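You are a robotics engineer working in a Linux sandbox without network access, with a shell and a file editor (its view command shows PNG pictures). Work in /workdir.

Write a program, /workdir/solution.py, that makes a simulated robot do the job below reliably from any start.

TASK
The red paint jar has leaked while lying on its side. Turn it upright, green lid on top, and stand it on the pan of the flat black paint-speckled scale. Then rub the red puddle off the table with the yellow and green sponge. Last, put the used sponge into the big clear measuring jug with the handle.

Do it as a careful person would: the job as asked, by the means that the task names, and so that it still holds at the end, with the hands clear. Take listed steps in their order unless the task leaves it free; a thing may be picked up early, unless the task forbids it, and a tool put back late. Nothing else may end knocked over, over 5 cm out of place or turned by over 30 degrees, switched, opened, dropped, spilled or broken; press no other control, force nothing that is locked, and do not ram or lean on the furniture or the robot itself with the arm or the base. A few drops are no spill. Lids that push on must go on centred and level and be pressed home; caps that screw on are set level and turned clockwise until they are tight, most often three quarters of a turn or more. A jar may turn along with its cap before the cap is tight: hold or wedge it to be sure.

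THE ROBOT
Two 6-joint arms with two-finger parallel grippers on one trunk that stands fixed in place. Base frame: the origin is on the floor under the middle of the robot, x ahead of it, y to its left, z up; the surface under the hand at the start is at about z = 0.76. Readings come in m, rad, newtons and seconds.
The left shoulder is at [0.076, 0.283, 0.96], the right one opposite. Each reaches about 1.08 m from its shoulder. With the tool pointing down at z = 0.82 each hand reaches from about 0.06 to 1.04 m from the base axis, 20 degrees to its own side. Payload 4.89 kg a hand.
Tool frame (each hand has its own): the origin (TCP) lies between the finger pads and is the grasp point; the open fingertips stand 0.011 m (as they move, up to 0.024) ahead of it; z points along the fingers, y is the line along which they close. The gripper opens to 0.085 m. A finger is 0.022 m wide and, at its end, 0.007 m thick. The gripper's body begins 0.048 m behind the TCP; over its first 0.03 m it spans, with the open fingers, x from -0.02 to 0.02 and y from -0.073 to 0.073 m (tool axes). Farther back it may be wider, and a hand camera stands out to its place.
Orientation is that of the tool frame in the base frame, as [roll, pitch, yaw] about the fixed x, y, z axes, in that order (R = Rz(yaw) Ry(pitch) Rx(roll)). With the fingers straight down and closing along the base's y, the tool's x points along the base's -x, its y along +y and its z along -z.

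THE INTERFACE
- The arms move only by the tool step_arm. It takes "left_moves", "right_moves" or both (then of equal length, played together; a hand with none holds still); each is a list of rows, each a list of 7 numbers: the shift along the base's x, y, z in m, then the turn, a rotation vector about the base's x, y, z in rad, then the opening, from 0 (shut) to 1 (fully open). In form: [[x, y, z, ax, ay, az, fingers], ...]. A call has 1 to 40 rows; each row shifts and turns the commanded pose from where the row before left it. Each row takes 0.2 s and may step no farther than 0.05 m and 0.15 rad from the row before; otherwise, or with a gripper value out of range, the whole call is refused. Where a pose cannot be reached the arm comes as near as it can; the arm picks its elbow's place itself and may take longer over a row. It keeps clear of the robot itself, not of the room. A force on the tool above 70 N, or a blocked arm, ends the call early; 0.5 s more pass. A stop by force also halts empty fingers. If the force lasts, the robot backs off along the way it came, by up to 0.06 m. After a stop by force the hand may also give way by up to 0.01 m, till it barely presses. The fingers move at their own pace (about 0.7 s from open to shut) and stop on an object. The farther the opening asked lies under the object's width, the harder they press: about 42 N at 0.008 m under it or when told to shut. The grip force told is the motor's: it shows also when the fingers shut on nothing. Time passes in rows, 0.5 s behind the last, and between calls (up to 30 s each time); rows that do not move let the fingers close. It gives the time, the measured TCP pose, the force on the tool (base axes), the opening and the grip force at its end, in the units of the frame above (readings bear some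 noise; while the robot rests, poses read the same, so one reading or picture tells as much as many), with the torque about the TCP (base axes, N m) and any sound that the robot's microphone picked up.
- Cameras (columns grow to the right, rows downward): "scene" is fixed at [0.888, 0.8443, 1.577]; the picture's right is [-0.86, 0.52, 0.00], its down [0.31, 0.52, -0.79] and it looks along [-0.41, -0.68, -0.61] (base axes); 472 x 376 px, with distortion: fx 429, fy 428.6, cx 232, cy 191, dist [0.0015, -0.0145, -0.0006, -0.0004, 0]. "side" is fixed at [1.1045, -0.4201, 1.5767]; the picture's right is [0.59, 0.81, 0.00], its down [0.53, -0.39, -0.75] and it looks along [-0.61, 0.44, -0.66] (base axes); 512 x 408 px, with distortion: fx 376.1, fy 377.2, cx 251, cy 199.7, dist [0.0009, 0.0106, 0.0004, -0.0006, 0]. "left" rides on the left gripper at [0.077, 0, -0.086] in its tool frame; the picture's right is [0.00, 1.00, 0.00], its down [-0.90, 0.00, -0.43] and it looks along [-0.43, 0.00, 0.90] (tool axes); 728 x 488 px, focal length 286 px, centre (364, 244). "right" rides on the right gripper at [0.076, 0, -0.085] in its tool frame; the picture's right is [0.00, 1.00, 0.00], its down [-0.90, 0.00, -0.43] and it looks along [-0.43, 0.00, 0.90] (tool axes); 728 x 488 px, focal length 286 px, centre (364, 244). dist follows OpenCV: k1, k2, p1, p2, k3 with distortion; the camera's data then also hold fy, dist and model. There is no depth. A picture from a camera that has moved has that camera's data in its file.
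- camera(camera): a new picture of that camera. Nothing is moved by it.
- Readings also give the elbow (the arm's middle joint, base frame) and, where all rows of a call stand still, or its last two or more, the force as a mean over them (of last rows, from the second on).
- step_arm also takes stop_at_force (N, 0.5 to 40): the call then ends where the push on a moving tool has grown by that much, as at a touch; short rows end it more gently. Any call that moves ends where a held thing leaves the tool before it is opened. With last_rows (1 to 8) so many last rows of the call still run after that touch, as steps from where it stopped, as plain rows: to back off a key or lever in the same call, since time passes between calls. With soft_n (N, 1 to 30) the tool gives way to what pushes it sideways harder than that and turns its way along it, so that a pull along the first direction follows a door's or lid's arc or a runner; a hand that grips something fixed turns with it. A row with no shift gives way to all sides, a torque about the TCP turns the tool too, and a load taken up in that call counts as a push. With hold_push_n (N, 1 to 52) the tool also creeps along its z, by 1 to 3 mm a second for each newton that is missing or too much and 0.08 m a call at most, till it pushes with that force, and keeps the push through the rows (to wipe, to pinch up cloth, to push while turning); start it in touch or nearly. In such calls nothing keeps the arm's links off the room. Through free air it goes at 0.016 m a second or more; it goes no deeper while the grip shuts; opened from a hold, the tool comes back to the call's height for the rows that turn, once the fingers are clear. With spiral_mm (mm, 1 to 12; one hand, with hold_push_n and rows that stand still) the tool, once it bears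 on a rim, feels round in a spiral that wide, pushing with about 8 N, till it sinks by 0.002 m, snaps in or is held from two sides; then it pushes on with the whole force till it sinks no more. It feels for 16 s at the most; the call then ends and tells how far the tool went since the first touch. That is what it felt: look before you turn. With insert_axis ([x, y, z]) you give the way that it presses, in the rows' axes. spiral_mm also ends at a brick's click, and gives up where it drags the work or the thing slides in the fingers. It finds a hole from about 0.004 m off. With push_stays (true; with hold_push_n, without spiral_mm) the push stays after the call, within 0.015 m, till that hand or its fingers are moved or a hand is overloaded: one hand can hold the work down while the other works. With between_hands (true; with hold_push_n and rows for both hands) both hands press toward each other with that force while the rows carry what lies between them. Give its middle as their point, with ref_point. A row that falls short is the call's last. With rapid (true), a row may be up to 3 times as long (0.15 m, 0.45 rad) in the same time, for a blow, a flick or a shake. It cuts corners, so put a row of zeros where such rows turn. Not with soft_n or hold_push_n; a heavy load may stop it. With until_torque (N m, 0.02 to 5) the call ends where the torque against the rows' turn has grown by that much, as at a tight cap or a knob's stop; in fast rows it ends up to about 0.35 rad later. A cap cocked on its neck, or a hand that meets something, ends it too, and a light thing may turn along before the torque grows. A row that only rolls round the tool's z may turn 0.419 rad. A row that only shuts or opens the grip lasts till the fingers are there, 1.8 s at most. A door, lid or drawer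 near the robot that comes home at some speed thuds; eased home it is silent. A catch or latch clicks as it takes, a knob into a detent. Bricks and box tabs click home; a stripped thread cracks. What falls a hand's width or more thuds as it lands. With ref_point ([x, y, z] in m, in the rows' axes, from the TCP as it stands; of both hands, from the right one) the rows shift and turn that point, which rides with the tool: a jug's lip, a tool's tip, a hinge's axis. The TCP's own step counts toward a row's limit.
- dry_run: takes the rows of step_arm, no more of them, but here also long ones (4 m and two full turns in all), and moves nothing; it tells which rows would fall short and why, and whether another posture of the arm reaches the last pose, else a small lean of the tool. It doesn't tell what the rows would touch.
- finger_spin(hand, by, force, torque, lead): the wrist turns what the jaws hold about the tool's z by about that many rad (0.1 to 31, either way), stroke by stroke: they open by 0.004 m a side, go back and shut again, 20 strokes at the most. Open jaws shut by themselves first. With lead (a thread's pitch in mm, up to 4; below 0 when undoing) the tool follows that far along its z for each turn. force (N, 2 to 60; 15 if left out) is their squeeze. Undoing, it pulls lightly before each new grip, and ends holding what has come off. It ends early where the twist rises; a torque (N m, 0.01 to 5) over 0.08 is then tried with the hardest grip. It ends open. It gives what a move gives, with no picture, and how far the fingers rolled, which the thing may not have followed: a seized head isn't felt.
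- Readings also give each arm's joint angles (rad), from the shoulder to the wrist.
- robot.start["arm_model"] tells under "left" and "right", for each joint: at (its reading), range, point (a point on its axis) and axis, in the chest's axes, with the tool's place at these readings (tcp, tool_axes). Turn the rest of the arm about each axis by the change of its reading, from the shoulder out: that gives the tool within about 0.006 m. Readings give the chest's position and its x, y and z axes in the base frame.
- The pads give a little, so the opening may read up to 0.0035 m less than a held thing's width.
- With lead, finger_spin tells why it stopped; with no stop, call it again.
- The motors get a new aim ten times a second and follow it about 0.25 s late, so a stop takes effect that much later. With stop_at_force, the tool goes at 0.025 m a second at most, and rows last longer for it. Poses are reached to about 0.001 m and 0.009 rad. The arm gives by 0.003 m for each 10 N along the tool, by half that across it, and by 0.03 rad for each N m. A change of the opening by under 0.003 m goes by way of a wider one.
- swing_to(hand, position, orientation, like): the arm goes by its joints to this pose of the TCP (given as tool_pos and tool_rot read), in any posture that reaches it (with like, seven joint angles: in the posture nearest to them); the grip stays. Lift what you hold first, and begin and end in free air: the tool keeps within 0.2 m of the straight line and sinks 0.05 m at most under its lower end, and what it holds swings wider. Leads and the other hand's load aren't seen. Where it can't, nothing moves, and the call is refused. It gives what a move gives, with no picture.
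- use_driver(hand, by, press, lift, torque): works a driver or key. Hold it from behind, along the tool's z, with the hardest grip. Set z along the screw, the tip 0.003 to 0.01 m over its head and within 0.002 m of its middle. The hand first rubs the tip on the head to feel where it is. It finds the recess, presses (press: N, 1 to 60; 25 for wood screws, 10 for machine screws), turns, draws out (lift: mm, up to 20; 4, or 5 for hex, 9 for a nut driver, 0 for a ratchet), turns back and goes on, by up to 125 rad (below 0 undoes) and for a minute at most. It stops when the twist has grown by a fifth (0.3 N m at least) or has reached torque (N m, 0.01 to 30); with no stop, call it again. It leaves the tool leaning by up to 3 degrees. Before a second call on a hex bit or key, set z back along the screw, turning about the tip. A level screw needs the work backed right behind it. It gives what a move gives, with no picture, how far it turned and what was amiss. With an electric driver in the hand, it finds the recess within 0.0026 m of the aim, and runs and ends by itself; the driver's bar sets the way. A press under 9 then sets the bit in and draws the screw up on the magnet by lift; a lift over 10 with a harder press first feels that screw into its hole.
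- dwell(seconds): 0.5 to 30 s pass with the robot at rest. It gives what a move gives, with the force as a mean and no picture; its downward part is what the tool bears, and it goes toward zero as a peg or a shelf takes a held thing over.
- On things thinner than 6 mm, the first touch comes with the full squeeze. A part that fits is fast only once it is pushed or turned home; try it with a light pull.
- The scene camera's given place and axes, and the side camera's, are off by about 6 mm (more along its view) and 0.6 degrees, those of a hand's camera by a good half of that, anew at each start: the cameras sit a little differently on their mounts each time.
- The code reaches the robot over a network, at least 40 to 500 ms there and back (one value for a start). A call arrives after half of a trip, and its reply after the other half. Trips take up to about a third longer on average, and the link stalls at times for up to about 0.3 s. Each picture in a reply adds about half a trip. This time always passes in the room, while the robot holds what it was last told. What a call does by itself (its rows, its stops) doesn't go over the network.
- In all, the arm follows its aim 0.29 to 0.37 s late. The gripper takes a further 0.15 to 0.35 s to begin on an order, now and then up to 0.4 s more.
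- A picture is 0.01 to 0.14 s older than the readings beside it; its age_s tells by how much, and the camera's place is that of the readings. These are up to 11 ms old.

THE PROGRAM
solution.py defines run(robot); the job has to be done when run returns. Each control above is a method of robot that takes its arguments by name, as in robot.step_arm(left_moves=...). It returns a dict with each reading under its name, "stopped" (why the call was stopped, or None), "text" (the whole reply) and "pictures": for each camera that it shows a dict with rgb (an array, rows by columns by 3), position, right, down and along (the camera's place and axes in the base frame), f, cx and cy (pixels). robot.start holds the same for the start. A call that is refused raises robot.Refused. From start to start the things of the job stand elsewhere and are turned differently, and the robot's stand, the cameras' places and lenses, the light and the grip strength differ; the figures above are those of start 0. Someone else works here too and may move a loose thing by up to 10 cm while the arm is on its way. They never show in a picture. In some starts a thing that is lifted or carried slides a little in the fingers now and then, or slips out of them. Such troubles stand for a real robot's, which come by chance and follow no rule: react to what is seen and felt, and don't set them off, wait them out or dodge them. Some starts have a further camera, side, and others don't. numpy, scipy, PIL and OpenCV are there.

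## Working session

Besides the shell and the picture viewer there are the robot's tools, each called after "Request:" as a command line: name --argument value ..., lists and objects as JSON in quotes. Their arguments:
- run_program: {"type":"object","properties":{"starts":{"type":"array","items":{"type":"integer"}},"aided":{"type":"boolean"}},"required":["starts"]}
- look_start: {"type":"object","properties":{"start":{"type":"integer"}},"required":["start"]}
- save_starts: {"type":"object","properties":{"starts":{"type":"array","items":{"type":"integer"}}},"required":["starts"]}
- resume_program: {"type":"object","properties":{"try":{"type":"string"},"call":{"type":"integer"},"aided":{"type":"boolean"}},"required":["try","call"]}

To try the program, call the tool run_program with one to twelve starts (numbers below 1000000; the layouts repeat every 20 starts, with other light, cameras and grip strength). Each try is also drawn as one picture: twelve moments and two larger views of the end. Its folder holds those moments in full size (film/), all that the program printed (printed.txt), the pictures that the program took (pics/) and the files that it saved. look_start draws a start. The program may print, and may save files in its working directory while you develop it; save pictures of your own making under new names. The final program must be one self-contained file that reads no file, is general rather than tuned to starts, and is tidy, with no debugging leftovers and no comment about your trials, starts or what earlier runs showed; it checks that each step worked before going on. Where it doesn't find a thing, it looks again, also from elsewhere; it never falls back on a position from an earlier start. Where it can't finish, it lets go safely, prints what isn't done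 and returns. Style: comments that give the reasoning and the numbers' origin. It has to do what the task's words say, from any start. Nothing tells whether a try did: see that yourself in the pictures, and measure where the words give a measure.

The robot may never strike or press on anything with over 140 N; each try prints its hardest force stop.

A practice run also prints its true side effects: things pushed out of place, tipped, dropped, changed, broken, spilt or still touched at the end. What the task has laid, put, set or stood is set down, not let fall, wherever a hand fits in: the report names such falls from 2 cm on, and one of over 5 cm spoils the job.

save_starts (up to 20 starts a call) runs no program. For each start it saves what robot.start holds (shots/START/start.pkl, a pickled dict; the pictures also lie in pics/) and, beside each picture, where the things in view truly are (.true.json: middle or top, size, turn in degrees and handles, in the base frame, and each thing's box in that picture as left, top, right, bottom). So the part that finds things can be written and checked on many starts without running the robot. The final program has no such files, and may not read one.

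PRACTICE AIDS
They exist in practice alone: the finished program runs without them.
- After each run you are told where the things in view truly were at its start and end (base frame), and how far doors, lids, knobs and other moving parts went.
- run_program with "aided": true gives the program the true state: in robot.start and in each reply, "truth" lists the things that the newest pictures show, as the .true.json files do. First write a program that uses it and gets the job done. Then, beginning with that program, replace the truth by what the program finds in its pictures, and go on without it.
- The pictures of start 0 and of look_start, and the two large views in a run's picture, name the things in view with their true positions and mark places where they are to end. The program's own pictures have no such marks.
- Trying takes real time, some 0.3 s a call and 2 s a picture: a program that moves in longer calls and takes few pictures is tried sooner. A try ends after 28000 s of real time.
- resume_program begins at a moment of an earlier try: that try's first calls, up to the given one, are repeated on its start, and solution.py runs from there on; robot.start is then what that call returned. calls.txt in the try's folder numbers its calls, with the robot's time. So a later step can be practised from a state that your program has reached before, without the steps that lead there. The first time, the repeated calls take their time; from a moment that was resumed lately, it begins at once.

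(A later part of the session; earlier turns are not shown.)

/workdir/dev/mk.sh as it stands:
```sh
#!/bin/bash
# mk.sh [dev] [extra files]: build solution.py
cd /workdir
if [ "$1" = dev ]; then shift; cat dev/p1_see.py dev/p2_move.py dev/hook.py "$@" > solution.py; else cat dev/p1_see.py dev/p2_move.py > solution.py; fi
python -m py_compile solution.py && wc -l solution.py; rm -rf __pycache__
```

```bash
cd /workdir && cat dev/p2_move.py
```

```text
# ---------------------------------------------------------------- hands

class Setback(Exception):
    """A step did not work as meant; a fresh look and another try may mend it."""


class OutOfReach(Setback):
    """The arm can't get there; nothing was moved."""


class GiveUp(Exception):
    """The job can't be finished."""


def tilted(yaw, tilt):
    """The tool turned by yaw, its fingers swung from straight down toward that heading by tilt."""
    return turn("z", yaw) @ turn("y", -tilt) @ DOWN


def aimed(point, distance, axes):
    """The tool pose that points at this place from this far."""
    return Pose(np.asarray(point) - distance * axes[:, 2], axes)


def shifted(pose, by):
    return Pose(pose.place + by, pose.axes)


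class Hand:
    """One arm with its gripper and camera. Moves go from the measured pose, so errors don't add up."""

    def __init__(self, robot, side):
        self.robot, self.side = robot, side
        self.mount = np.zeros(6)
        self.opening = 1.0
        self.load = None  # the solid that it holds
        self.hold = None  # and that solid's pose in the tool's frame
        self.read(robot.start)

    def read(self, reply):
        side = self.side
        self.pose = Pose(np.array(reply[side + "_tool_pos"]),
                         Rotation.from_euler("xyz", reply[side + "_tool_rot"]).as_matrix())
        self.width, self.squeeze = reply[side + "_gripper_width"], reply[side + "_gripper_force"]
        self.force = np.array(reply.get(side + "_mean force", reply[side + "_ft_force"]))

    def feels_load(self):
        """Something keeps the fingers apart: they press, yet are not shut."""
        return self.squeeze > 1.5 and self.width > 0.012

    def play(self, rows, **options):
        """Run rows of shift and turn; returns why they were stopped, or None."""
        stopped = None
        while rows and not stopped:
            moves = [[*map(float, row), self.opening] for row in rows[:40]]
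            reply = self.robot.step_arm(**{self.side + "_moves": moves}, **options)
            self.read(reply)
            rows, stopped = rows[40:], reply["stopped"]
        if self.load and not self.feels_load():
            self.load = None
            raise Setback(f"the {self.side} hand lost what it held")
        return stopped

    def rest(self, rows=3):
        self.play([np.zeros(6)] * rows)

    def steps_to(self, start, goal):
        return np.r_[goal.place - start.place, Rotation.from_matrix(goal.axes @ start.axes.T).as_rotvec()]

    def reaches(self, *poses):
        rows = [[*map(float, self.steps_to(a, b)), self.opening] for a, b in zip((self.pose,) + poses, poses)]
        try:
            reply = self.robot.dry_run(**{self.side + "_moves": rows})
        except self.robot.Refused:
            return False
        return self.side + " hand would fall short" not in reply

    def go(self, goal, pace, **options):
        """Rows of at most this length and 0.12 rad toward the goal, and two more to settle."""
        whole = self.steps_to(self.pose, goal)
        count = int(max(np.linalg.norm(whole[:3]) / pace, np.linalg.norm(whole[3:]) / 0.12)) + 1
        return self.play([whole / count] * count + [np.zeros(6)] * 2, **options)

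    def move(self, goal, pace=0.04, within=0.008):
        """Straight to the goal through free air; what is left over is moved once or twice more."""
        for _ in range(3):
            stopped = self.go(goal, pace)
            if stopped and "left the tool" not in stopped:
                raise Setback(f"the {self.side} arm was stopped: {stopped}")
            miss = self.steps_to(self.pose, goal)
            if np.linalg.norm(miss[:3]) < within and np.linalg.norm(miss[3:]) < 0.05:
                return
        if np.linalg.norm(miss[:3]) > 0.01 or np.linalg.norm(miss[3:]) > 0.1:
            raise Setback(f"the {self.side} arm fell short of its goal")

    def feel_to(self, goal, force, pace=0.004):
        """Slowly toward the goal until something pushes back; returns how far it stayed from it."""
        self.go(goal, pace, stop_at_force=force)
        return np.linalg.norm(goal.place - self.pose.place)

    def rise(self, z):
        if self.pose.place[2] < z - 0.005:
            self.move(Pose(at_height(self.pose.place, z), self.pose.axes), 0.02)

    def clear_height(self):
        """The height at which the fingers, and a sponge in them, pass over the jar and the jug."""
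        return JUG_RIM + (0.125 if self.load else 0.06)

    def route(self, goal):
        """Up, over and down to the goal. A wide turn goes by way of the wrist's middle position."""
        here, z = self.pose, self.clear_height()
        if level_distance(here.place, goal.place) < 0.03 and np.linalg.norm(self.steps_to(here, goal)[3:]) < 0.4:
            return [goal]
        up, over = (at_height(p.place, max(z, p.place[2])) for p in (here, goal))
        poses = [Pose(up, here.axes)] if up[2] > here.place[2] + 0.005 else []
        if abs(heading(-here.axes[:, 0]) - heading(-goal.axes[:, 0])) > 150:
            poses.append(Pose((up + over) / 2, DOWN))
        return poses + ([Pose(over, goal.axes)] if over[2] > goal.place[2] + 0.005 else []) + [goal]

    def travel(self, *goals):
        """To the first of these poses that the arm can reach, which it returns."""
        for goal in goals:
            route = self.route(goal)
            if self.reaches(*route):
                for pose in route:
                    self.move(pose)
                return goal
        raise OutOfReach(f"the {self.side} arm can't reach there")

    def grip(self, opening):
        self.opening = float(opening)
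        self.rest(4)

    def take(self, solid, pose, opening):
        """Close on a solid that has this pose."""
        self.grip(opening)
        if not self.feels_load():
            raise Setback(f"the {self.side} hand closed on nothing")
        hold = chain(inverse(self.pose), pose)
        self.load, self.hold = solid, Pose(hold.place * [1, 0, 1], hold.axes)  # the pads centre it along y

    def release(self, opening=1.0):
        self.load = None
        self.grip(opening)

    def back_off(self, distance):
        self.move(shifted(self.pose, -distance * self.pose.axes[:, 2]), 0.015)

    def load_points(self):
        return carry(chain(self.pose, self.hold), np.vstack([self.load.lower, self.load.upper]))

    def look(self):
        picture = self.robot.camera(camera=self.side)["pictures"][self.side]
        return View(picture, self.pose, self.width, self.mount)

    def hide_in(self, view, body=False):
        """Blank out what this hand holds and, in the other hand's pictures, the hand itself."""
        if self.load:
            view.hide(carry(chain(self.pose, self.hold), self.load.halo))
        if body:
            view.hide(carry(self.pose, box((-0.04, 0.04), (-0.075, 0.075), (-0.14, 0.015))))
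            view.hide(carry(self.pose, box((0, 0.1), (-0.03, 0.03), (-0.12, -0.07))))
        return view

    def track_load(self):
        """Look how far the load has slid in the fingers."""
        self.hold = find_held(self.load, [self.look()], self.pose, self.hold) or self.hold

    def set_down(self, level):
        """Lower the load onto the surface at about this level, until that bears it."""
        floor = at_height(self.pose.place, max(self.pose.place[2] - (self.load_points()[:, 2].min() - level) - 0.025,
                                               level + 0.026))  # the fingertips stay off the surface
        self.rest()
        hanging = self.force[2]
        for _ in range(4):
            left_over = self.feel_to(Pose(floor, self.pose.axes), 3, pace=0.002)
            self.rest()
            if self.force[2] > max(hanging + 1.5, -2) or left_over < 0.002:
                return


# ---------------------------------------------------------------- the job

FINDERS = {"jar": lambda *where: find_solid(JAR, *where), "sponge": lambda *where: find_solid(SPONGE, *where),
           "scale": find_scale, "puddle": find_puddle, "jug": find_jug}
# Places to look from for a missing thing: a grid over what the two arms reach of the table.
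LOOKOUTS = [np.array([x, y, TABLE]) for x in (0.52, 0.76) for y in (-0.28, -0.05, 0.18, 0.42)]

# Openings for the soft sponge: a third less than its width or thickness holds it with 4 to 7 N.
SPONGE_BY_WIDTH, SPONGE_BY_THICKNESS = 0.45, 0.24


class Job:
    def __init__(self, robot):
        self.left, self.right = Hand(robot, "left"), Hand(robot, "right")
        self.seen = {}     # the latest sighting of each thing
        self.stage = None  # free room in which the jar is turned over
        self.dirty = None  # the part of the table that still needs rubbing

    # ---- looking

    def other(self, hand):
        return self.left if hand is self.right else self.right

    def park(self, hand):
        """High up and off to its own side, out of the other hand's way and view."""
        home = Pose(np.array([0.5, 0.42 if hand is self.left else -0.32, 1.14]), DOWN)
        if np.linalg.norm(hand.pose.place - home.place) > 0.02:
            hand.travel(home)

    def make_way(self, hand, place):
        idle = self.other(hand)
        if not idle.load and level_distance(idle.pose.place, place) < 0.35:
            self.park(idle)

    def survey(self, hand, names):
        """Calibrate the hand's camera over the middle of the table, and get a first sight of things."""
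        side = 1 if hand is self.left else -1
        self.park(self.other(hand))
        for x in (0.68, 0.74):
            middle = np.array([x, 0.08 + 0.08 * side, TABLE])
            poses = [aimed(middle, 0.30, tilted(-60 * side, 15)), aimed(middle - 0.02 * X, 0.30, tilted(60 * side, -15)),
                     aimed(middle + 0.06 * X, 0.32, tilted(0, 20)), aimed([0.61, 0.12 + 0.27 * side, TABLE], 0.36, DOWN)]
            views = []
            for pose in poses:
                hand.move(pose)
                views.append(hand.look())
            mount = find_mount(views, middle)
            if mount is not None:
                hand.mount = mount
                break
        for view in views:
            view.remount(hand.mount)
        for name in names:
            self.find(name, views, np.array([0.66, 0.12 + 0.22 * side, TABLE]), 0.36)

    def find(self, name, views, near, radius):
        if name in ("scale", "puddle") and "jar" in self.seen and self.right.load is not JAR:
            for view in views:
                view.hide(carry(self.seen["jar"], JAR.halo))
        found = FINDERS[name](views, near, radius)
        if found:
            self.seen[name] = found
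        return found

    def look_down(self, hand, place):
        """Two views of this place, 0.12 apart; far out, the arm reaches only with a tilted hand."""
        self.make_way(hand, place)
        distance = 0.31 if hand is self.left else 0.25  # on the left stand the brushes, 0.2 high
        views = []
        for y in sorted((-0.06, 0.06), key=lambda y: abs(place[1] + y - hand.pose.place[1])):
            target = at_height(place, TABLE) + [0.03, y, 0]
            hand.travel(*(aimed(target, distance / np.cos(np.radians(t)), tilted(0, t)) for t in (0, 15, 30)))
            views.append(hand.hide_in(hand.look()))
        return views

    def locate(self, name, hand=None):
        """Look for a thing where it was last seen, then from all the lookouts, nearest first."""
        places = LOOKOUTS
        if name in self.seen:
            last = self.seen[name].place
            places = [last] + sorted(LOOKOUTS, key=lambda p: level_distance(p, last))
        for place in places:
            for _ in range(3):  # only a sighting from right above counts
                try:
                    views = self.look_down(hand or (self.left if place[1] > 0.2 else self.right), place)
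                except OutOfReach:
                    break
                found = self.find(name, views, place, 0.2)
                if not found:
                    break
                if level_distance(found.place, place) < 0.06:
                    return found
                place = found.place
        raise GiveUp(f"the {name} is nowhere to be seen")

    def confirm(self, name, solid, view):
        """The last look before touching a thing, from close by."""
        before = self.seen[name]
        found = refit(Match(solid, [view]), before)
        if not found or level_distance(found.place, before.place) > 0.025 or found.quality < 0.6 * before.quality:
            raise Setback(f"the {name} is no longer where it was")
        self.seen[name] = found
        return found

    def pan(self):
        return carry(self.seen["scale"], PAN_SHIFT * X)

    # ---- the jar

    def stand_jar(self):
        """One round of work on the jar; True once it is seen standing on the pan."""
        jar = self.locate("jar")
        if self.stage is None:  # a hand's length nearer the robot, off the end of the row of jars
            self.stage = jar.place - [0.14, 0.06, 0]
        if jar.stance == "upright" and jar.place[2] > PAN_TOP + JAR_HALF_LENGTH - 0.006:
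            self.locate("scale", self.right)
            if level_distance(jar.place, self.pan()) < 0.025:  # its foot then lies wholly on the pan
                return True
        self.locate("scale", self.left)
        self.watch_pan()
        if jar.stance == "upright":
            self.take_by_lid(jar)
        elif abs(heading(-jar.axes[:, 2])) > 60:
            self.turn_lying_jar(jar)
            return False
        else:
            self.take_lying_jar()
            self.right_the_jar()
        self.put_on_pan()
        return False

    def watch_pan(self):
        """The left hand watches the scale from the side that the right one leaves free."""
        self.left.travel(Pose(self.pan() + [0, 0.16, 0.30], DOWN))

    def take_lying_jar(self):
        """Grip the body with the hand leaning 45 degrees toward the lid.

        A quarter turn then stands the jar up and leaves the hand leaning 45 degrees the other way,
        so that wrist and camera stay clear of the table throughout.
        """
        hand, jar = self.right, self.seen["jar"]
        for _ in range(4):
            yaw = heading(-jar.axes[:, 2])
            hand.travel(*(aimed(jar.place, 0.085, tilted(yaw, tilt)) for tilt in (20, 30)))
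            view = hand.look()
            jar = self.confirm("jar", JAR, view)
            crowded = crowded_side(view, jar)
            if crowded is None:
                break
            jar = self.shove(jar, crowded)
        else:
            raise Setback("no room for the fingers beside the jar")
        # 0.013 over the axis, the palm passes just over the lid.
        grasp = Pose(jar.place + 0.013 * Z + 0.002 * jar.axes[:, 2], tilted(heading(-jar.axes[:, 2]), 45))
        hand.move(shifted(grasp, 0.04 * Z), 0.015, within=0.0015)
        if hand.feel_to(grasp, 5) > 0.008:
            raise Setback("the hand met something on its way down to the jar")
< truncated lines 342-366 >
...       """
        hand = self.right
        points = carry(chain(Pose(np.zeros(3), axes), hand.hold), np.vstack([JAR.lower, JAR.upper]))
        return Pose(at_height(place - axes @ hand.hold.place, TABLE + 0.04 - points[:, 2].min()), axes)

    def lift_jar(self):
        hand = self.right
        hand.move(shifted(hand.pose, 0.02 * Z), 0.007)
        if hand.force[2] > -2.5:  # it weighs 5 N
            raise Setback("the hand doesn't bear the jar's weight")

    def right_the_jar(self):
        """The arm can't point back at the robot, so half way up the hand swings round to point left."""
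        hand, jar = self.right, self.seen["jar"]
        self.lift_jar()
        hand.move(self.carry_pose((jar.place + self.stage) / 2, tilted(heading(-jar.axes[:, 2]), 0)), 0.015)
        hand.move(self.carry_pose(self.stage, tilted(-70, 0)), 0.015)
        hand.move(self.carry_pose(self.stage, tilted(-70, -45)), 0.015)

    def turn_lying_jar(self, jar):
        """Lay a jar whose lid points away from the robot down again with its lid to the robot."""
        hand, yaw = self.right, heading(-jar.axes[:, 2])
        start = wrap(yaw, 180) if abs(yaw) > 110 else yaw
        hand.travel(Pose(jar.place + 0.085 * Z, tilted(start, 0)))
        jar = self.confirm("jar", JAR, hand.look())
        hand.move(Pose(jar.place + 0.055 * Z, hand.pose.axes), 0.015, within=0.0015)
        if hand.feel_to(Pose(jar.place + 0.004 * Z, hand.pose.axes), 5) > 0.01:
            raise Setback("the hand met something on its way down to the jar")
        hand.take(JAR, jar, 0)
        self.lift_jar()
        swing = yaw - np.sign(yaw) * (40 if abs(yaw) > 110 else 0)  # the wrist has no full half turn to spare
        hand.move(self.carry_pose(jar.place, hand.pose.axes), 0.015)
        hand.move(self.carry_pose(self.stage + 0.04 * X, hand.pose.axes), 0.015)
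        for part in (0.5, 1):
            hand.move(self.carry_pose(self.stage + 0.04 * X, tilted(start - part * swing, 0)))
        self.put_jar_down(TABLE)

    def take_by_lid(self, jar):
        hand = self.right
        top = jar.place + 0.066 * Z
        over = hand.travel(*(Pose(top + 0.06 * Z, tilted(yaw, 0)) for yaw in (0, 45, -45)))
        jar = self.confirm("jar", JAR, hand.look())
        grasp = Pose(at_height(jar.place, top[2] - 0.008), over.axes)  # the fingertips end at the lid's lower edge
        hand.move(shifted(grasp, 0.03 * Z), 0.015, within=0.002)
        if hand.feel_to(grasp, 5) > 0.005:
            raise Setback("the hand met something on its way down to the lid")
        hand.take(JAR, jar, 0)
        self.lift_jar()

    def put_on_pan(self):
        hand, axes = self.right, self.right.pose.axes
        hand.track_load()
        hand.move(self.carry_pose(chain(hand.pose, hand.hold).place, axes), 0.01)
        for _ in range(3):
            pan = self.pan()
            hand.move(self.carry_pose(pan, axes), 0.02)
            views = [hand.hide_in(self.left.look(), body=True), hand.hide_in(hand.look())]
            if not self.find("scale", views, pan, 0.15):
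                hand.move(self.carry_pose(self.stage, axes), 0.02)
                self.locate("scale", self.left)
                self.watch_pan()
            elif level_distance(self.pan(), pan) < 0.015:
                return self.put_jar_down(PAN_TOP)
        raise Setback("the scale doesn't stay in one place")

    def put_jar_down(self, level):
        hand = self.right
        hand.set_down(level)
        self.seen["jar"] = Sighting(*chain(hand.pose, hand.hold), "set down", 0)
        hand.release()
        hand.back_off(0.12)

    # ---- the sponge

    def free_spot(self):
        """Bare table between the puddle and the scale, where the sponge can be handed over or laid down."""
        puddle = self.seen["puddle"].place
        return np.array([puddle[0], min(puddle[1] + 0.11, self.pan()[1] - 0.26), TABLE])

    def sponge_yaws(self, hand, sponge, closing):
        """The hand's two turns that close along this direction; first the one whose camera has room."""
        def room(yaw):
            camera = sponge.place + 0.09 * tilted(yaw, 0)[:, 0]
            gaps = [level_distance(camera, self.seen[name].place) - JUG_RADIUS
                    for name in ("jar", "jug") if name in self.seen]
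            return min(gaps + [0.04]) - 1e-5 * abs(yaw)

        yaw = wrap(heading(closing) - 90)
        return sorted((yaw, wrap(yaw + 180)), key=room, reverse=True)

    def take_sponge(self, hand, sponge):
        """From above: lying, across its width and with the fingertips well off the table; on end, by its top."""
        on_end = sponge.stance == "on its end"
        closing = 2 if on_end else 1
        top = sponge.place[2] + SPONGE.stances[sponge.stance][1]
        self.make_way(hand, sponge.place)
        over = hand.travel(*(Pose(at_height(sponge.place, top + 0.045), tilted(yaw, 0))
                             for yaw in self.sponge_yaws(hand, sponge, sponge.axes[:, closing])))
        sponge = self.confirm("sponge", SPONGE, hand.look())
        askew = wrap(heading(sponge.axes[:, closing]) - heading(over.axes[:, 1]), 180)
        grasp = Pose(at_height(sponge.place, top - 0.002), turn("z", askew) @ over.axes)
        hand.move(shifted(grasp, 0.025 * Z), 0.015)
        if hand.feel_to(grasp, 4) > 0.005:
            raise Setback("the hand met something on its way down to the sponge")
        hand.take(SPONGE, sponge, SPONGE_BY_THICKNESS if on_end else SPONGE_BY_WIDTH)
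        hand.move(shifted(hand.pose, 0.03 * Z), 0.01)

    def carry_sponge(self, hand, goal):
        """Low over the table, unless the scale with the jar or the jug is near the way."""
        way = np.linspace(hand.pose.place, goal.place, 10)
        if min(level_distance(p, self.seen[name].place) for p in way for name in ("scale", "jug") if name in self.seen) < 0.16:
            hand.travel(goal)
        else:
            if abs(heading(-hand.pose.axes[:, 0]) - heading(-goal.axes[:, 0])) > 150:
                hand.move(Pose(way[5], DOWN), 0.02)
            hand.move(goal, 0.02)

    def lay_sponge(self, hand):
        spot = self.free_spot()
        self.make_way(hand, spot)
        self.carry_sponge(hand, Pose(spot + (hand.hold.place[2] + 0.07) * Z, DOWN))
        hand.set_down(TABLE)
        self.seen["sponge"] = Sighting(*chain(hand.pose, hand.hold), "set down", 0)
        hand.release()
        hand.back_off(0.06)

    def tip_over(self, hand, sponge):
        """Lay a standing sponge onto its foam side by a push against the top of its green side."""
        green = sponge.axes[:, 2]
        top = at_height(sponge.place, sponge.place[2] + SPONGE.stances[sponge.stance][1])
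        self.make_way(hand, sponge.place)
        hand.rise(hand.clear_height())
        hand.grip(0.1)
        start = hand.travel(*(Pose(top + 0.045 * green + 0.03 * Z, tilted(yaw, 0))
                              for yaw in self.sponge_yaws(hand, sponge, green)))
        if hand.feel_to(shifted(start, -0.022 * Z), 4) < 0.005:
            hand.feel_to(shifted(hand.pose, -0.07 * green), 6)
        hand.rise(hand.clear_height())
        hand.grip(1)

    def fetch_sponge(self, sponge):
        """Work toward having the sponge in the right hand, lying flat; True once it is."""
        above = Pose(sponge.place + 0.1 * Z, DOWN)
        hand = self.right if sponge.place[1] < 0.2 and self.right.reaches(*self.right.route(above)) else self.left
        if sponge.stance in ("on its side", "on its end"):
            self.tip_over(hand, sponge)
            return False
        self.take_sponge(hand, sponge)
        if hand is self.left:
            self.lay_sponge(hand)
        return hand is self.right

    # ---- the puddle

    def wipe_puddle(self):
        """One round of work on the puddle; True once the table is seen to be clean."""
        hand = self.right
        if self.dirty is None:
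            self.dirty = self.locate("puddle", hand)
        if not hand.load and not self.fetch_sponge(self.locate("sponge")):
            return False
        self.rub(self.dirty)
        puddle = self.seen["puddle"]
        hand.move(Pose(puddle.place + [0.11, 0, 0.12], DOWN), 0.02)  # the held sponge hides what lies under the hand
        traces = find_traces(hand.hide_in(hand.look()), puddle)
        if traces:
            self.dirty = traces
        return not traces

    def rub(self, patch):
        """Blot the middle, then rub across it, slowly at first: a fast sponge only pushes the paint along."""
        hand = self.right
        self.carry_sponge(hand, Pose(patch.place + 0.06 * Z, DOWN))
        hand.track_load()
        hand.move(Pose(patch.place - DOWN @ hand.hold.place * X + 0.055 * Z, DOWN))
        hand.set_down(TABLE)
        # The sponge's length lies along x; what of the patch it doesn't span is rubbed in side lanes.
        lane, sweep = max(patch.half[0] - SPONGE_HALF[0], 0) + 0.014, max(patch.half[1], 0.025)
        rows, here = [np.zeros(6)] * 20, np.zeros(3)
        for lane_x, pace in ((0, 0.005), (0, 0.01), (-lane, 0.01), (lane, 0.01), (-lane, 0.01), (lane, 0.01), (0, 0.01)):
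            for corner in (np.array([lane_x, sweep, 0]), np.array([lane_x, -sweep, 0])):
                count = int(np.linalg.norm(corner - here) / pace) + 1
                rows += [np.r_[corner - here, 0, 0, 0] / count] * count
                here = corner
        rows += [np.r_[-here, 0, 0, 0] / 6] * 6
        while rows:
            stopped = hand.play(rows[:40], hold_push_n=7)
            rows = rows[40:]
            if stopped or hand.pose.place[2] < TABLE + 0.024:  # the fingertips would scrape the table
                raise Setback("the sponge has shifted in the fingers")
        hand.move(shifted(hand.pose, 0.03 * Z), 0.01)

    # ---- the jug

    def stow_sponge(self):
        """One round of work on putting the sponge away; True once it is seen in the jug."""
        if not self.right.load and not self.left.load:
            if self.sponge_in_jug():
                return True
            sponge = self.locate("sponge")
            if sponge.stance == "on its end":
                self.take_sponge(self.left, sponge)
            elif not self.fetch_sponge(sponge):
                return False
        if self.right.load:
            self.hand_over()
        self.lower_into_jug()
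        return False

    def hand_over(self):
        """The right hand offers the sponge at 45 degrees, and the left takes its upper end across its thickness.

        Only the left arm reaches the jug, and only hanging from its end does the sponge reach the jug's floor.
        """
        giver, taker = self.right, self.left
        self.carry_sponge(giver, Pose(self.free_spot() + 0.07 * Z, DOWN))
        giver.track_load()
        giver.move(Pose(self.free_spot() + 0.095 * Z, turn("x", 45) @ tilted(90, 0)), 0.02)
        sponge, axes = chain(giver.pose, giver.hold), turn("x", -45) @ DOWN
        grasp = aimed(sponge.place, SPONGE_HALF[0] + 0.001, axes)  # the shut fingertips reach 0.022 onto it
        taker.grip(0.75)
        taker.travel(shifted(grasp, -0.16 * axes[:, 2]))
        taker.move(shifted(grasp, -0.04 * axes[:, 2]), 0.02, within=0.002)
        giver.rest()
        if taker.feel_to(grasp, 4) > 0.008:
            raise Setback("the left hand met something on its way to the sponge")
        taker.take(SPONGE, sponge, SPONGE_BY_THICKNESS)
        giver.release(0.9)
        giver.back_off(0.10)
        hold = find_held(SPONGE, [giver.look()], taker.pose, taker.hold, may_turn=True)
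        taker.hold = hold or taker.hold
        giver.grip(1)

    def lower_into_jug(self):
        hand = self.left
        hand.move(Pose(at_height(hand.pose.place, hand.clear_height()), DOWN), 0.02)
        for _ in range(3):
            jug = self.locate("jug", hand)
            over = Pose(at_height(jug.place, JUG_RIM + 0.115), DOWN)
            hand.move(over, 0.02, within=0.0015)
            view = hand.look()
            hand.hold = find_held(SPONGE, [view], hand.pose, hand.hold) or hand.hold
            check = find_jug([hand.hide_in(view)], jug.place, 0.004)
            if not check or check.quality < 0.25:
                continue
            # Deeper than 0.032 under the rim, the fingers' links could not open.
            if hand.feel_to(Pose(at_height(jug.place, JUG_RIM - 0.032), DOWN), 2.5, pace=0.005) < 0.03:
                return self.leave_in_jug(over)
            hand.move(over, 0.015)
        raise Setback("the sponge doesn't go into the jug")

    def leave_in_jug(self, over):
        """Open only as far as the jug has room, and see that the sponge stays behind."""
        hand, low = self.left, self.left.pose
        held = hand.hold
        self.seen["sponge"] = Sighting(*chain(low, held), "set down", 0)
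        hand.release(0.43)
        hand.move(shifted(low, 0.02 * Z), 0.004)
        hand.grip(0.55)
        hand.move(over, 0.015)
        hand.grip(1)

    def sponge_in_jug(self):
        jug = self.locate("jug", self.left)
        self.left.travel(Pose(at_height(jug.place, JUG_RIM + 0.115) + 0.06 * X, DOWN))
        return sponge_shows(self.left.look(), at_height(jug.place, TABLE + 0.06), 0.045) > 8e-4

    # ---- the whole

    def let_go(self):
        """Set down what the hands still hold, open them, and get them clear."""
        for hand in (self.left, self.right):
            hand.rest()
            if hand.load is JAR:
                self.put_jar_down(TABLE)
            elif hand.load is SPONGE:
                self.lay_sponge(hand)
            else:
                hand.release(max(hand.opening, min(hand.width / FULL_OPENING + 0.15, 1)))
                hand.back_off(0.04)
                hand.rise(hand.clear_height())
                hand.grip(1)

    def persist(self, work, rounds):
        for _ in range(rounds):
            try:
                if work():
                    return
            except Setback as setback:
                print(f"Trying again: {setback}.")
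                self.recover()
        raise GiveUp("too many tries failed")

    def recover(self):
        for _ in range(3):
            try:
                return self.let_go()
            except Setback as setback:
                print(f"While letting go: {setback}.")


def run(robot):
    job = Job(robot)
    steps = [("stand the jar on the scale", job.stand_jar), ("rub the puddle off", job.wipe_puddle),
             ("put the sponge into the jug", job.stow_sponge)]
    try:
        job.survey(job.left, ["jug"])
        job.survey(job.right, ["jar", "scale", "puddle", "sponge"])
        while steps:
            job.persist(steps[0][1], 10)
            steps.pop(0)
        job.park(job.left)
        job.park(job.right)
        print("Done: the jar stands on the scale, the puddle is gone and the sponge is in the jug.")
    except (GiveUp, Setback, robot.Refused) as reason:
        job.recover()
        print(f"Not done: {', '.join(name for name, _ in steps)} ({reason}).")
```

```bash
cd /workdir && cat dev/hook.py && cat dev/ld.py
```

```text
# ======== development harness (not part of the final program)
import pickle as _pk, time as _time, traceback as _tb
np.set_printoptions(precision=3, suppress=True, linewidth=200)
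_log = open("trace.txt", "w"); _S = {"n": 0, "t": 0, "truth": {}, "calls": 0}
def _p(*a): print("%3d %5.1f" % (_S["calls"], _S["t"]), *a, file=_log, flush=True)
_NAMES = {"jar": "red paint jar", "sponge": "sponge", "scale": "paint scale", "jug": "measuring jug"}
class _Robot:
    def __init__(s, r): s.r = r; s.start = r.start; s.Refused = r.Refused
    def dry_run(s, **k):
        r = s.r.dry_run(**k); _S["calls"] += 1
        bad = {a: b for a, b in r.items() if "short" in a}
        if bad: _p("   dry", str(bad)[:200])
        return r
    def step_arm(s, **k):
        r = s.r.step_arm(**k); _S["t"] = r["t"]; _S["calls"] += 1; h = "left" if "left_moves" in k else "right"
        snd = {a: b for a, b in r.items() if "sound" in a or "heard" in a}
        _p("   ", h[0], len(k[h + "_moves"]), np.array(r[h + "_tool_pos"]), "F", np.round(r.get(h + "_mean force", r[h + "_ft_force"]), 1), "w", r[h + "_gripper_width"], r[h + "_gripper_force"],
           {a: b for a, b in k.items() if "moves" not in a} or "", (r["stopped"] or "")[:90], snd or "")
        return r
    def camera(s, camera):
        r = s.r.camera(camera=camera); _S["calls"] += 1; _S["reply"] = r
        for t in r.get("truth") or []:
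            if t["name"] in _NAMES.values():
                o = _S["truth"].get(t["name"])
                if not o or np.linalg.norm(np.subtract(o["centre"], t["centre"])) > 0.003: _p("TRUTH", t["name"], t["centre"], t.get("yaw"), t.get("tilt"))
                _S["truth"][t["name"]] = t
        return r
_look = Hand.look
def _look2(self):
    v = _look(self); _S["n"] += 1; r = _S["reply"]; name = "v%03d%s" % (_S["n"], self.side[0])
    _pk.dump(dict(picture=r["pictures"][self.side], tool=tuple(self.pose), width=self.width, mount=self.mount, truth=r.get("truth")), open(name + ".pkl", "wb"))
    _p("  look", name); return v
Hand.look = _look2
def _trace(owner, name, show=True):
    f = getattr(owner, name) if owner else globals()[name]
    def g(*a, **k):
        if not show: _p(">", name)
        r = f(*a, **k)
        if show:
            if isinstance(r, Sighting): txt = "%s %s x%.0f z%.0f q%.2f" % (r.stance, r.place, heading(r.axes[:, 0]), heading(-r.axes[:, 2]), r.quality)
            else: txt = r
            _p("=", name, *[x for x in a if isinstance(x, str)], txt)
        return r
    setattr(owner, name, g) if owner else globals().__setitem__(name, g)
for _n in ("find", "confirm"): _trace(Job, _n)
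for _n in ("find_mount", "find_held", "crowded_side", "find_traces", "sponge_shows", "find_jug"): _trace(None, _n)
for _n in [n for n in vars(Job) if n[0] != "_" and n not in ("find", "confirm", "other", "pan", "carry_pose", "free_spot", "sponge_yaws", "make_way", "look_down")]: _trace(Job, _n, False)
_init = Setback.__init__
def _sb(self, *a): _p("SETBACK", *a); _init(self, *a)
Setback.__init__ = _sb
_run = run
def run(robot):
    try: _run(_Robot(robot))
    except Exception: _p(_tb.format_exc()); raise
import pickle,glob,time,sys,os
exec(open('/workdir/dev/p1_see.py').read())
np.set_printoptions(precision=1,suppress=True,linewidth=200)
M=pickle.load(open('/workdir/dev/mounts.pkl','rb'))
def load(d,n,h=None):
    p=pickle.load(open(f'{d}/{n}.pkl','rb'));h=h or('left' if n[0] in'lg' else 'right');r=p['read']
    v=View(p,Pose(np.array(r[h+'_tool_pos']),Rotation.from_euler('xyz',r[h+'_tool_rot']).as_matrix()),r[h+'_gripper_width'],M.get((d,h),np.zeros(6)))
    v.truth={t['name']:t for t in p['truth'] or []};return v
DIRS=sorted(glob.glob('runs/011_start*'))
def sponge_yaw(S):
    k=np.array(S['corners'])[:,:2];e=[k[1]-k[0],k[2]-k[1]];e.sort(key=np.linalg.norm);return heading(e[1])
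def jugc(t):return np.array(t['centre'])-0.0145*turn('z',t['yaw'])[:,0]
```

```bash
cd /workdir && sed -n 335,372p dev/p2_move.py; bash dev/mk.sh dev
```

```text
        else:
            raise Setback("no room for the fingers beside the jar")
        # 0.013 over the axis, the palm passes just over the lid.
        grasp = Pose(jar.place + 0.013 * Z + 0.002 * jar.axes[:, 2], tilted(heading(-jar.axes[:, 2]), 45))
        hand.move(shifted(grasp, 0.04 * Z), 0.015, within=0.0015)
        if hand.feel_to(grasp, 5) > 0.008:
            raise Setback("the hand met something on its way down to the jar")
        hand.take(JAR, jar, 0)
        if abs(hand.width - 2 * JAR_HALF_WIDTH) > 0.008:
            raise Setback("what the hand holds isn't as wide as the jar")

    def shove(self, jar, crowded):
        """Slide the jar 0.04 away from its neighbour, with one fingertip in the groove between them."""
        hand, yaw = self.right, heading(-jar.axes[:, 2])
        # The fingertip, 0.046 off the tool's middle, goes 0.039 off the jar's and 0.01 below its top,
        # by its centre of weight, so that it slides without turning.
        groove = jar.place - 0.007 * crowded - 0.006 * jar.axes[:, 2] + 0.037 * Z
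        over = hand.travel(*(Pose(groove + 0.018 * Z, tilted(yaw, tilt)) for tilt in (0, 15)))
        hand.move(over, within=0.0015)
        if hand.feel_to(Pose(groove, over.axes), 6, pace=0.003) > 0.007:
            raise Setback("the finger missed the groove between the jars")
        height = hand.pose.place[2]
        hand.feel_to(Pose(at_height(groove - 0.042 * crowded, height), over.axes), 15)
        hand.move(shifted(hand.pose, 0.03 * Z + 0.004 * crowded), 0.01)
        self.seen["jar"] = jar._replace(place=jar.place - 0.04 * crowded)
        return self.seen["jar"]

    def carry_pose(self, place, axes):
        """The tool pose that holds the jar over this place with 0.04 of air under it.

        That clears the scale and the lying sponge, and is little to fall.
        """
        hand = self.right
        points = carry(chain(Pose(np.zeros(3), axes), hand.hold), np.vstack([JAR.lower, JAR.upper]))
        return Pose(at_height(place - axes @ hand.hold.place, TABLE + 0.04 - points[:, 2].min()), axes)

    def lift_jar(self):
        hand = self.right
1231 solution.py
```

Request:
run_program --starts '[0]' --aided true

```text
start 0: the program ran to its end; ended at 580 s after 245 calls; force stops 0; side effects: none; picture: runs/012_start0/film.png
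truly, at the start (base frame, m): red paint jar middle [0.813, -0.088, 0.796], turned 90.0 degrees; paint scale pan top [0.568, 0.1, 0.778], turned -90.0 degrees; sponge middle [0.522, -0.084, 0.776]; measuring jug middle [0.524, 0.498, 0.832], turned -166.0 degrees; narrow flat brush middle [0.696, 0.548, 0.865], turned -40.0 degrees; wide flat brush middle [0.705, 0.598, 0.865], turned -160.0 degrees; detail brush middle [0.744, 0.565, 0.865], turned 80.0 degrees
truly, at the end (base frame, m): red paint jar middle [0.567, 0.097, 0.841], turned 20.0 degrees; paint scale pan top [0.568, 0.1, 0.778], turned -90.0 degrees; sponge middle [0.556, -0.165, 0.776]; measuring jug middle [0.524, 0.498, 0.832], turned -166.0 degrees; paint scale tare button middle [0.464, 0.045, 0.779], slid to -0.0 (shut 0.0, open 0.002); paint jar lid middle [0.759, -0.011, 0.796], turned 90.0 degrees; paint jar lid middle [0.567, 0.097, 0.896], turned 20.0 degrees; paint scale middle [0.55, 0.1, 0.769], turned -90.0 degrees; paint jar lid middle [0.76, 0.065, 0.796], turned 90.0 degrees; blue paint jar middle [0.814, -0.011, 0.796], turned 90.0 degrees; yellow paint jar middle [0.815, 0.065, 0.796], turned 90.0 degrees; lamp adapter middle [0.724, -0.492, 0.782], turned 90.0 degrees; narrow flat brush middle [0.696, 0.548, 0.865], turned -40.0 degrees; wide flat brush middle [0.705, 0.598, 0.865], turned -160.0 degrees; detail brush middle [0.744, 0.565, 0.865], turned 80.0 degrees; lemon paint tube middle [0.8, 0.162, 0.773], turned -91.0 degrees
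truly, parts that move: lemon tube lid turns from 0 (shut) to 150 (open) degrees: -0 at the start, -0 to -0 on the way, -0 at the end; ochre tube lid turns from 0 (shut) to 150 (open) degrees: -0 at the start, -0 to -0 on the way, -0 at the end; paint scale tare button slides from 0 (shut) to 2 (open) mm: -0 at the start, -0 to -0 on the way, -0 at the end; magenta tube lid turns from 0 (shut) to 150 (open) degrees: 0 at the start, 0 to 0 on the way, 0 at the end; clamp lamp key slides from 0 (shut) to 2 (open) mm: -0 at the start, -0 to -0 on the way, -0 at the end
Not done: rub the puddle off, put the sponge into the jug (too many tries failed).
```

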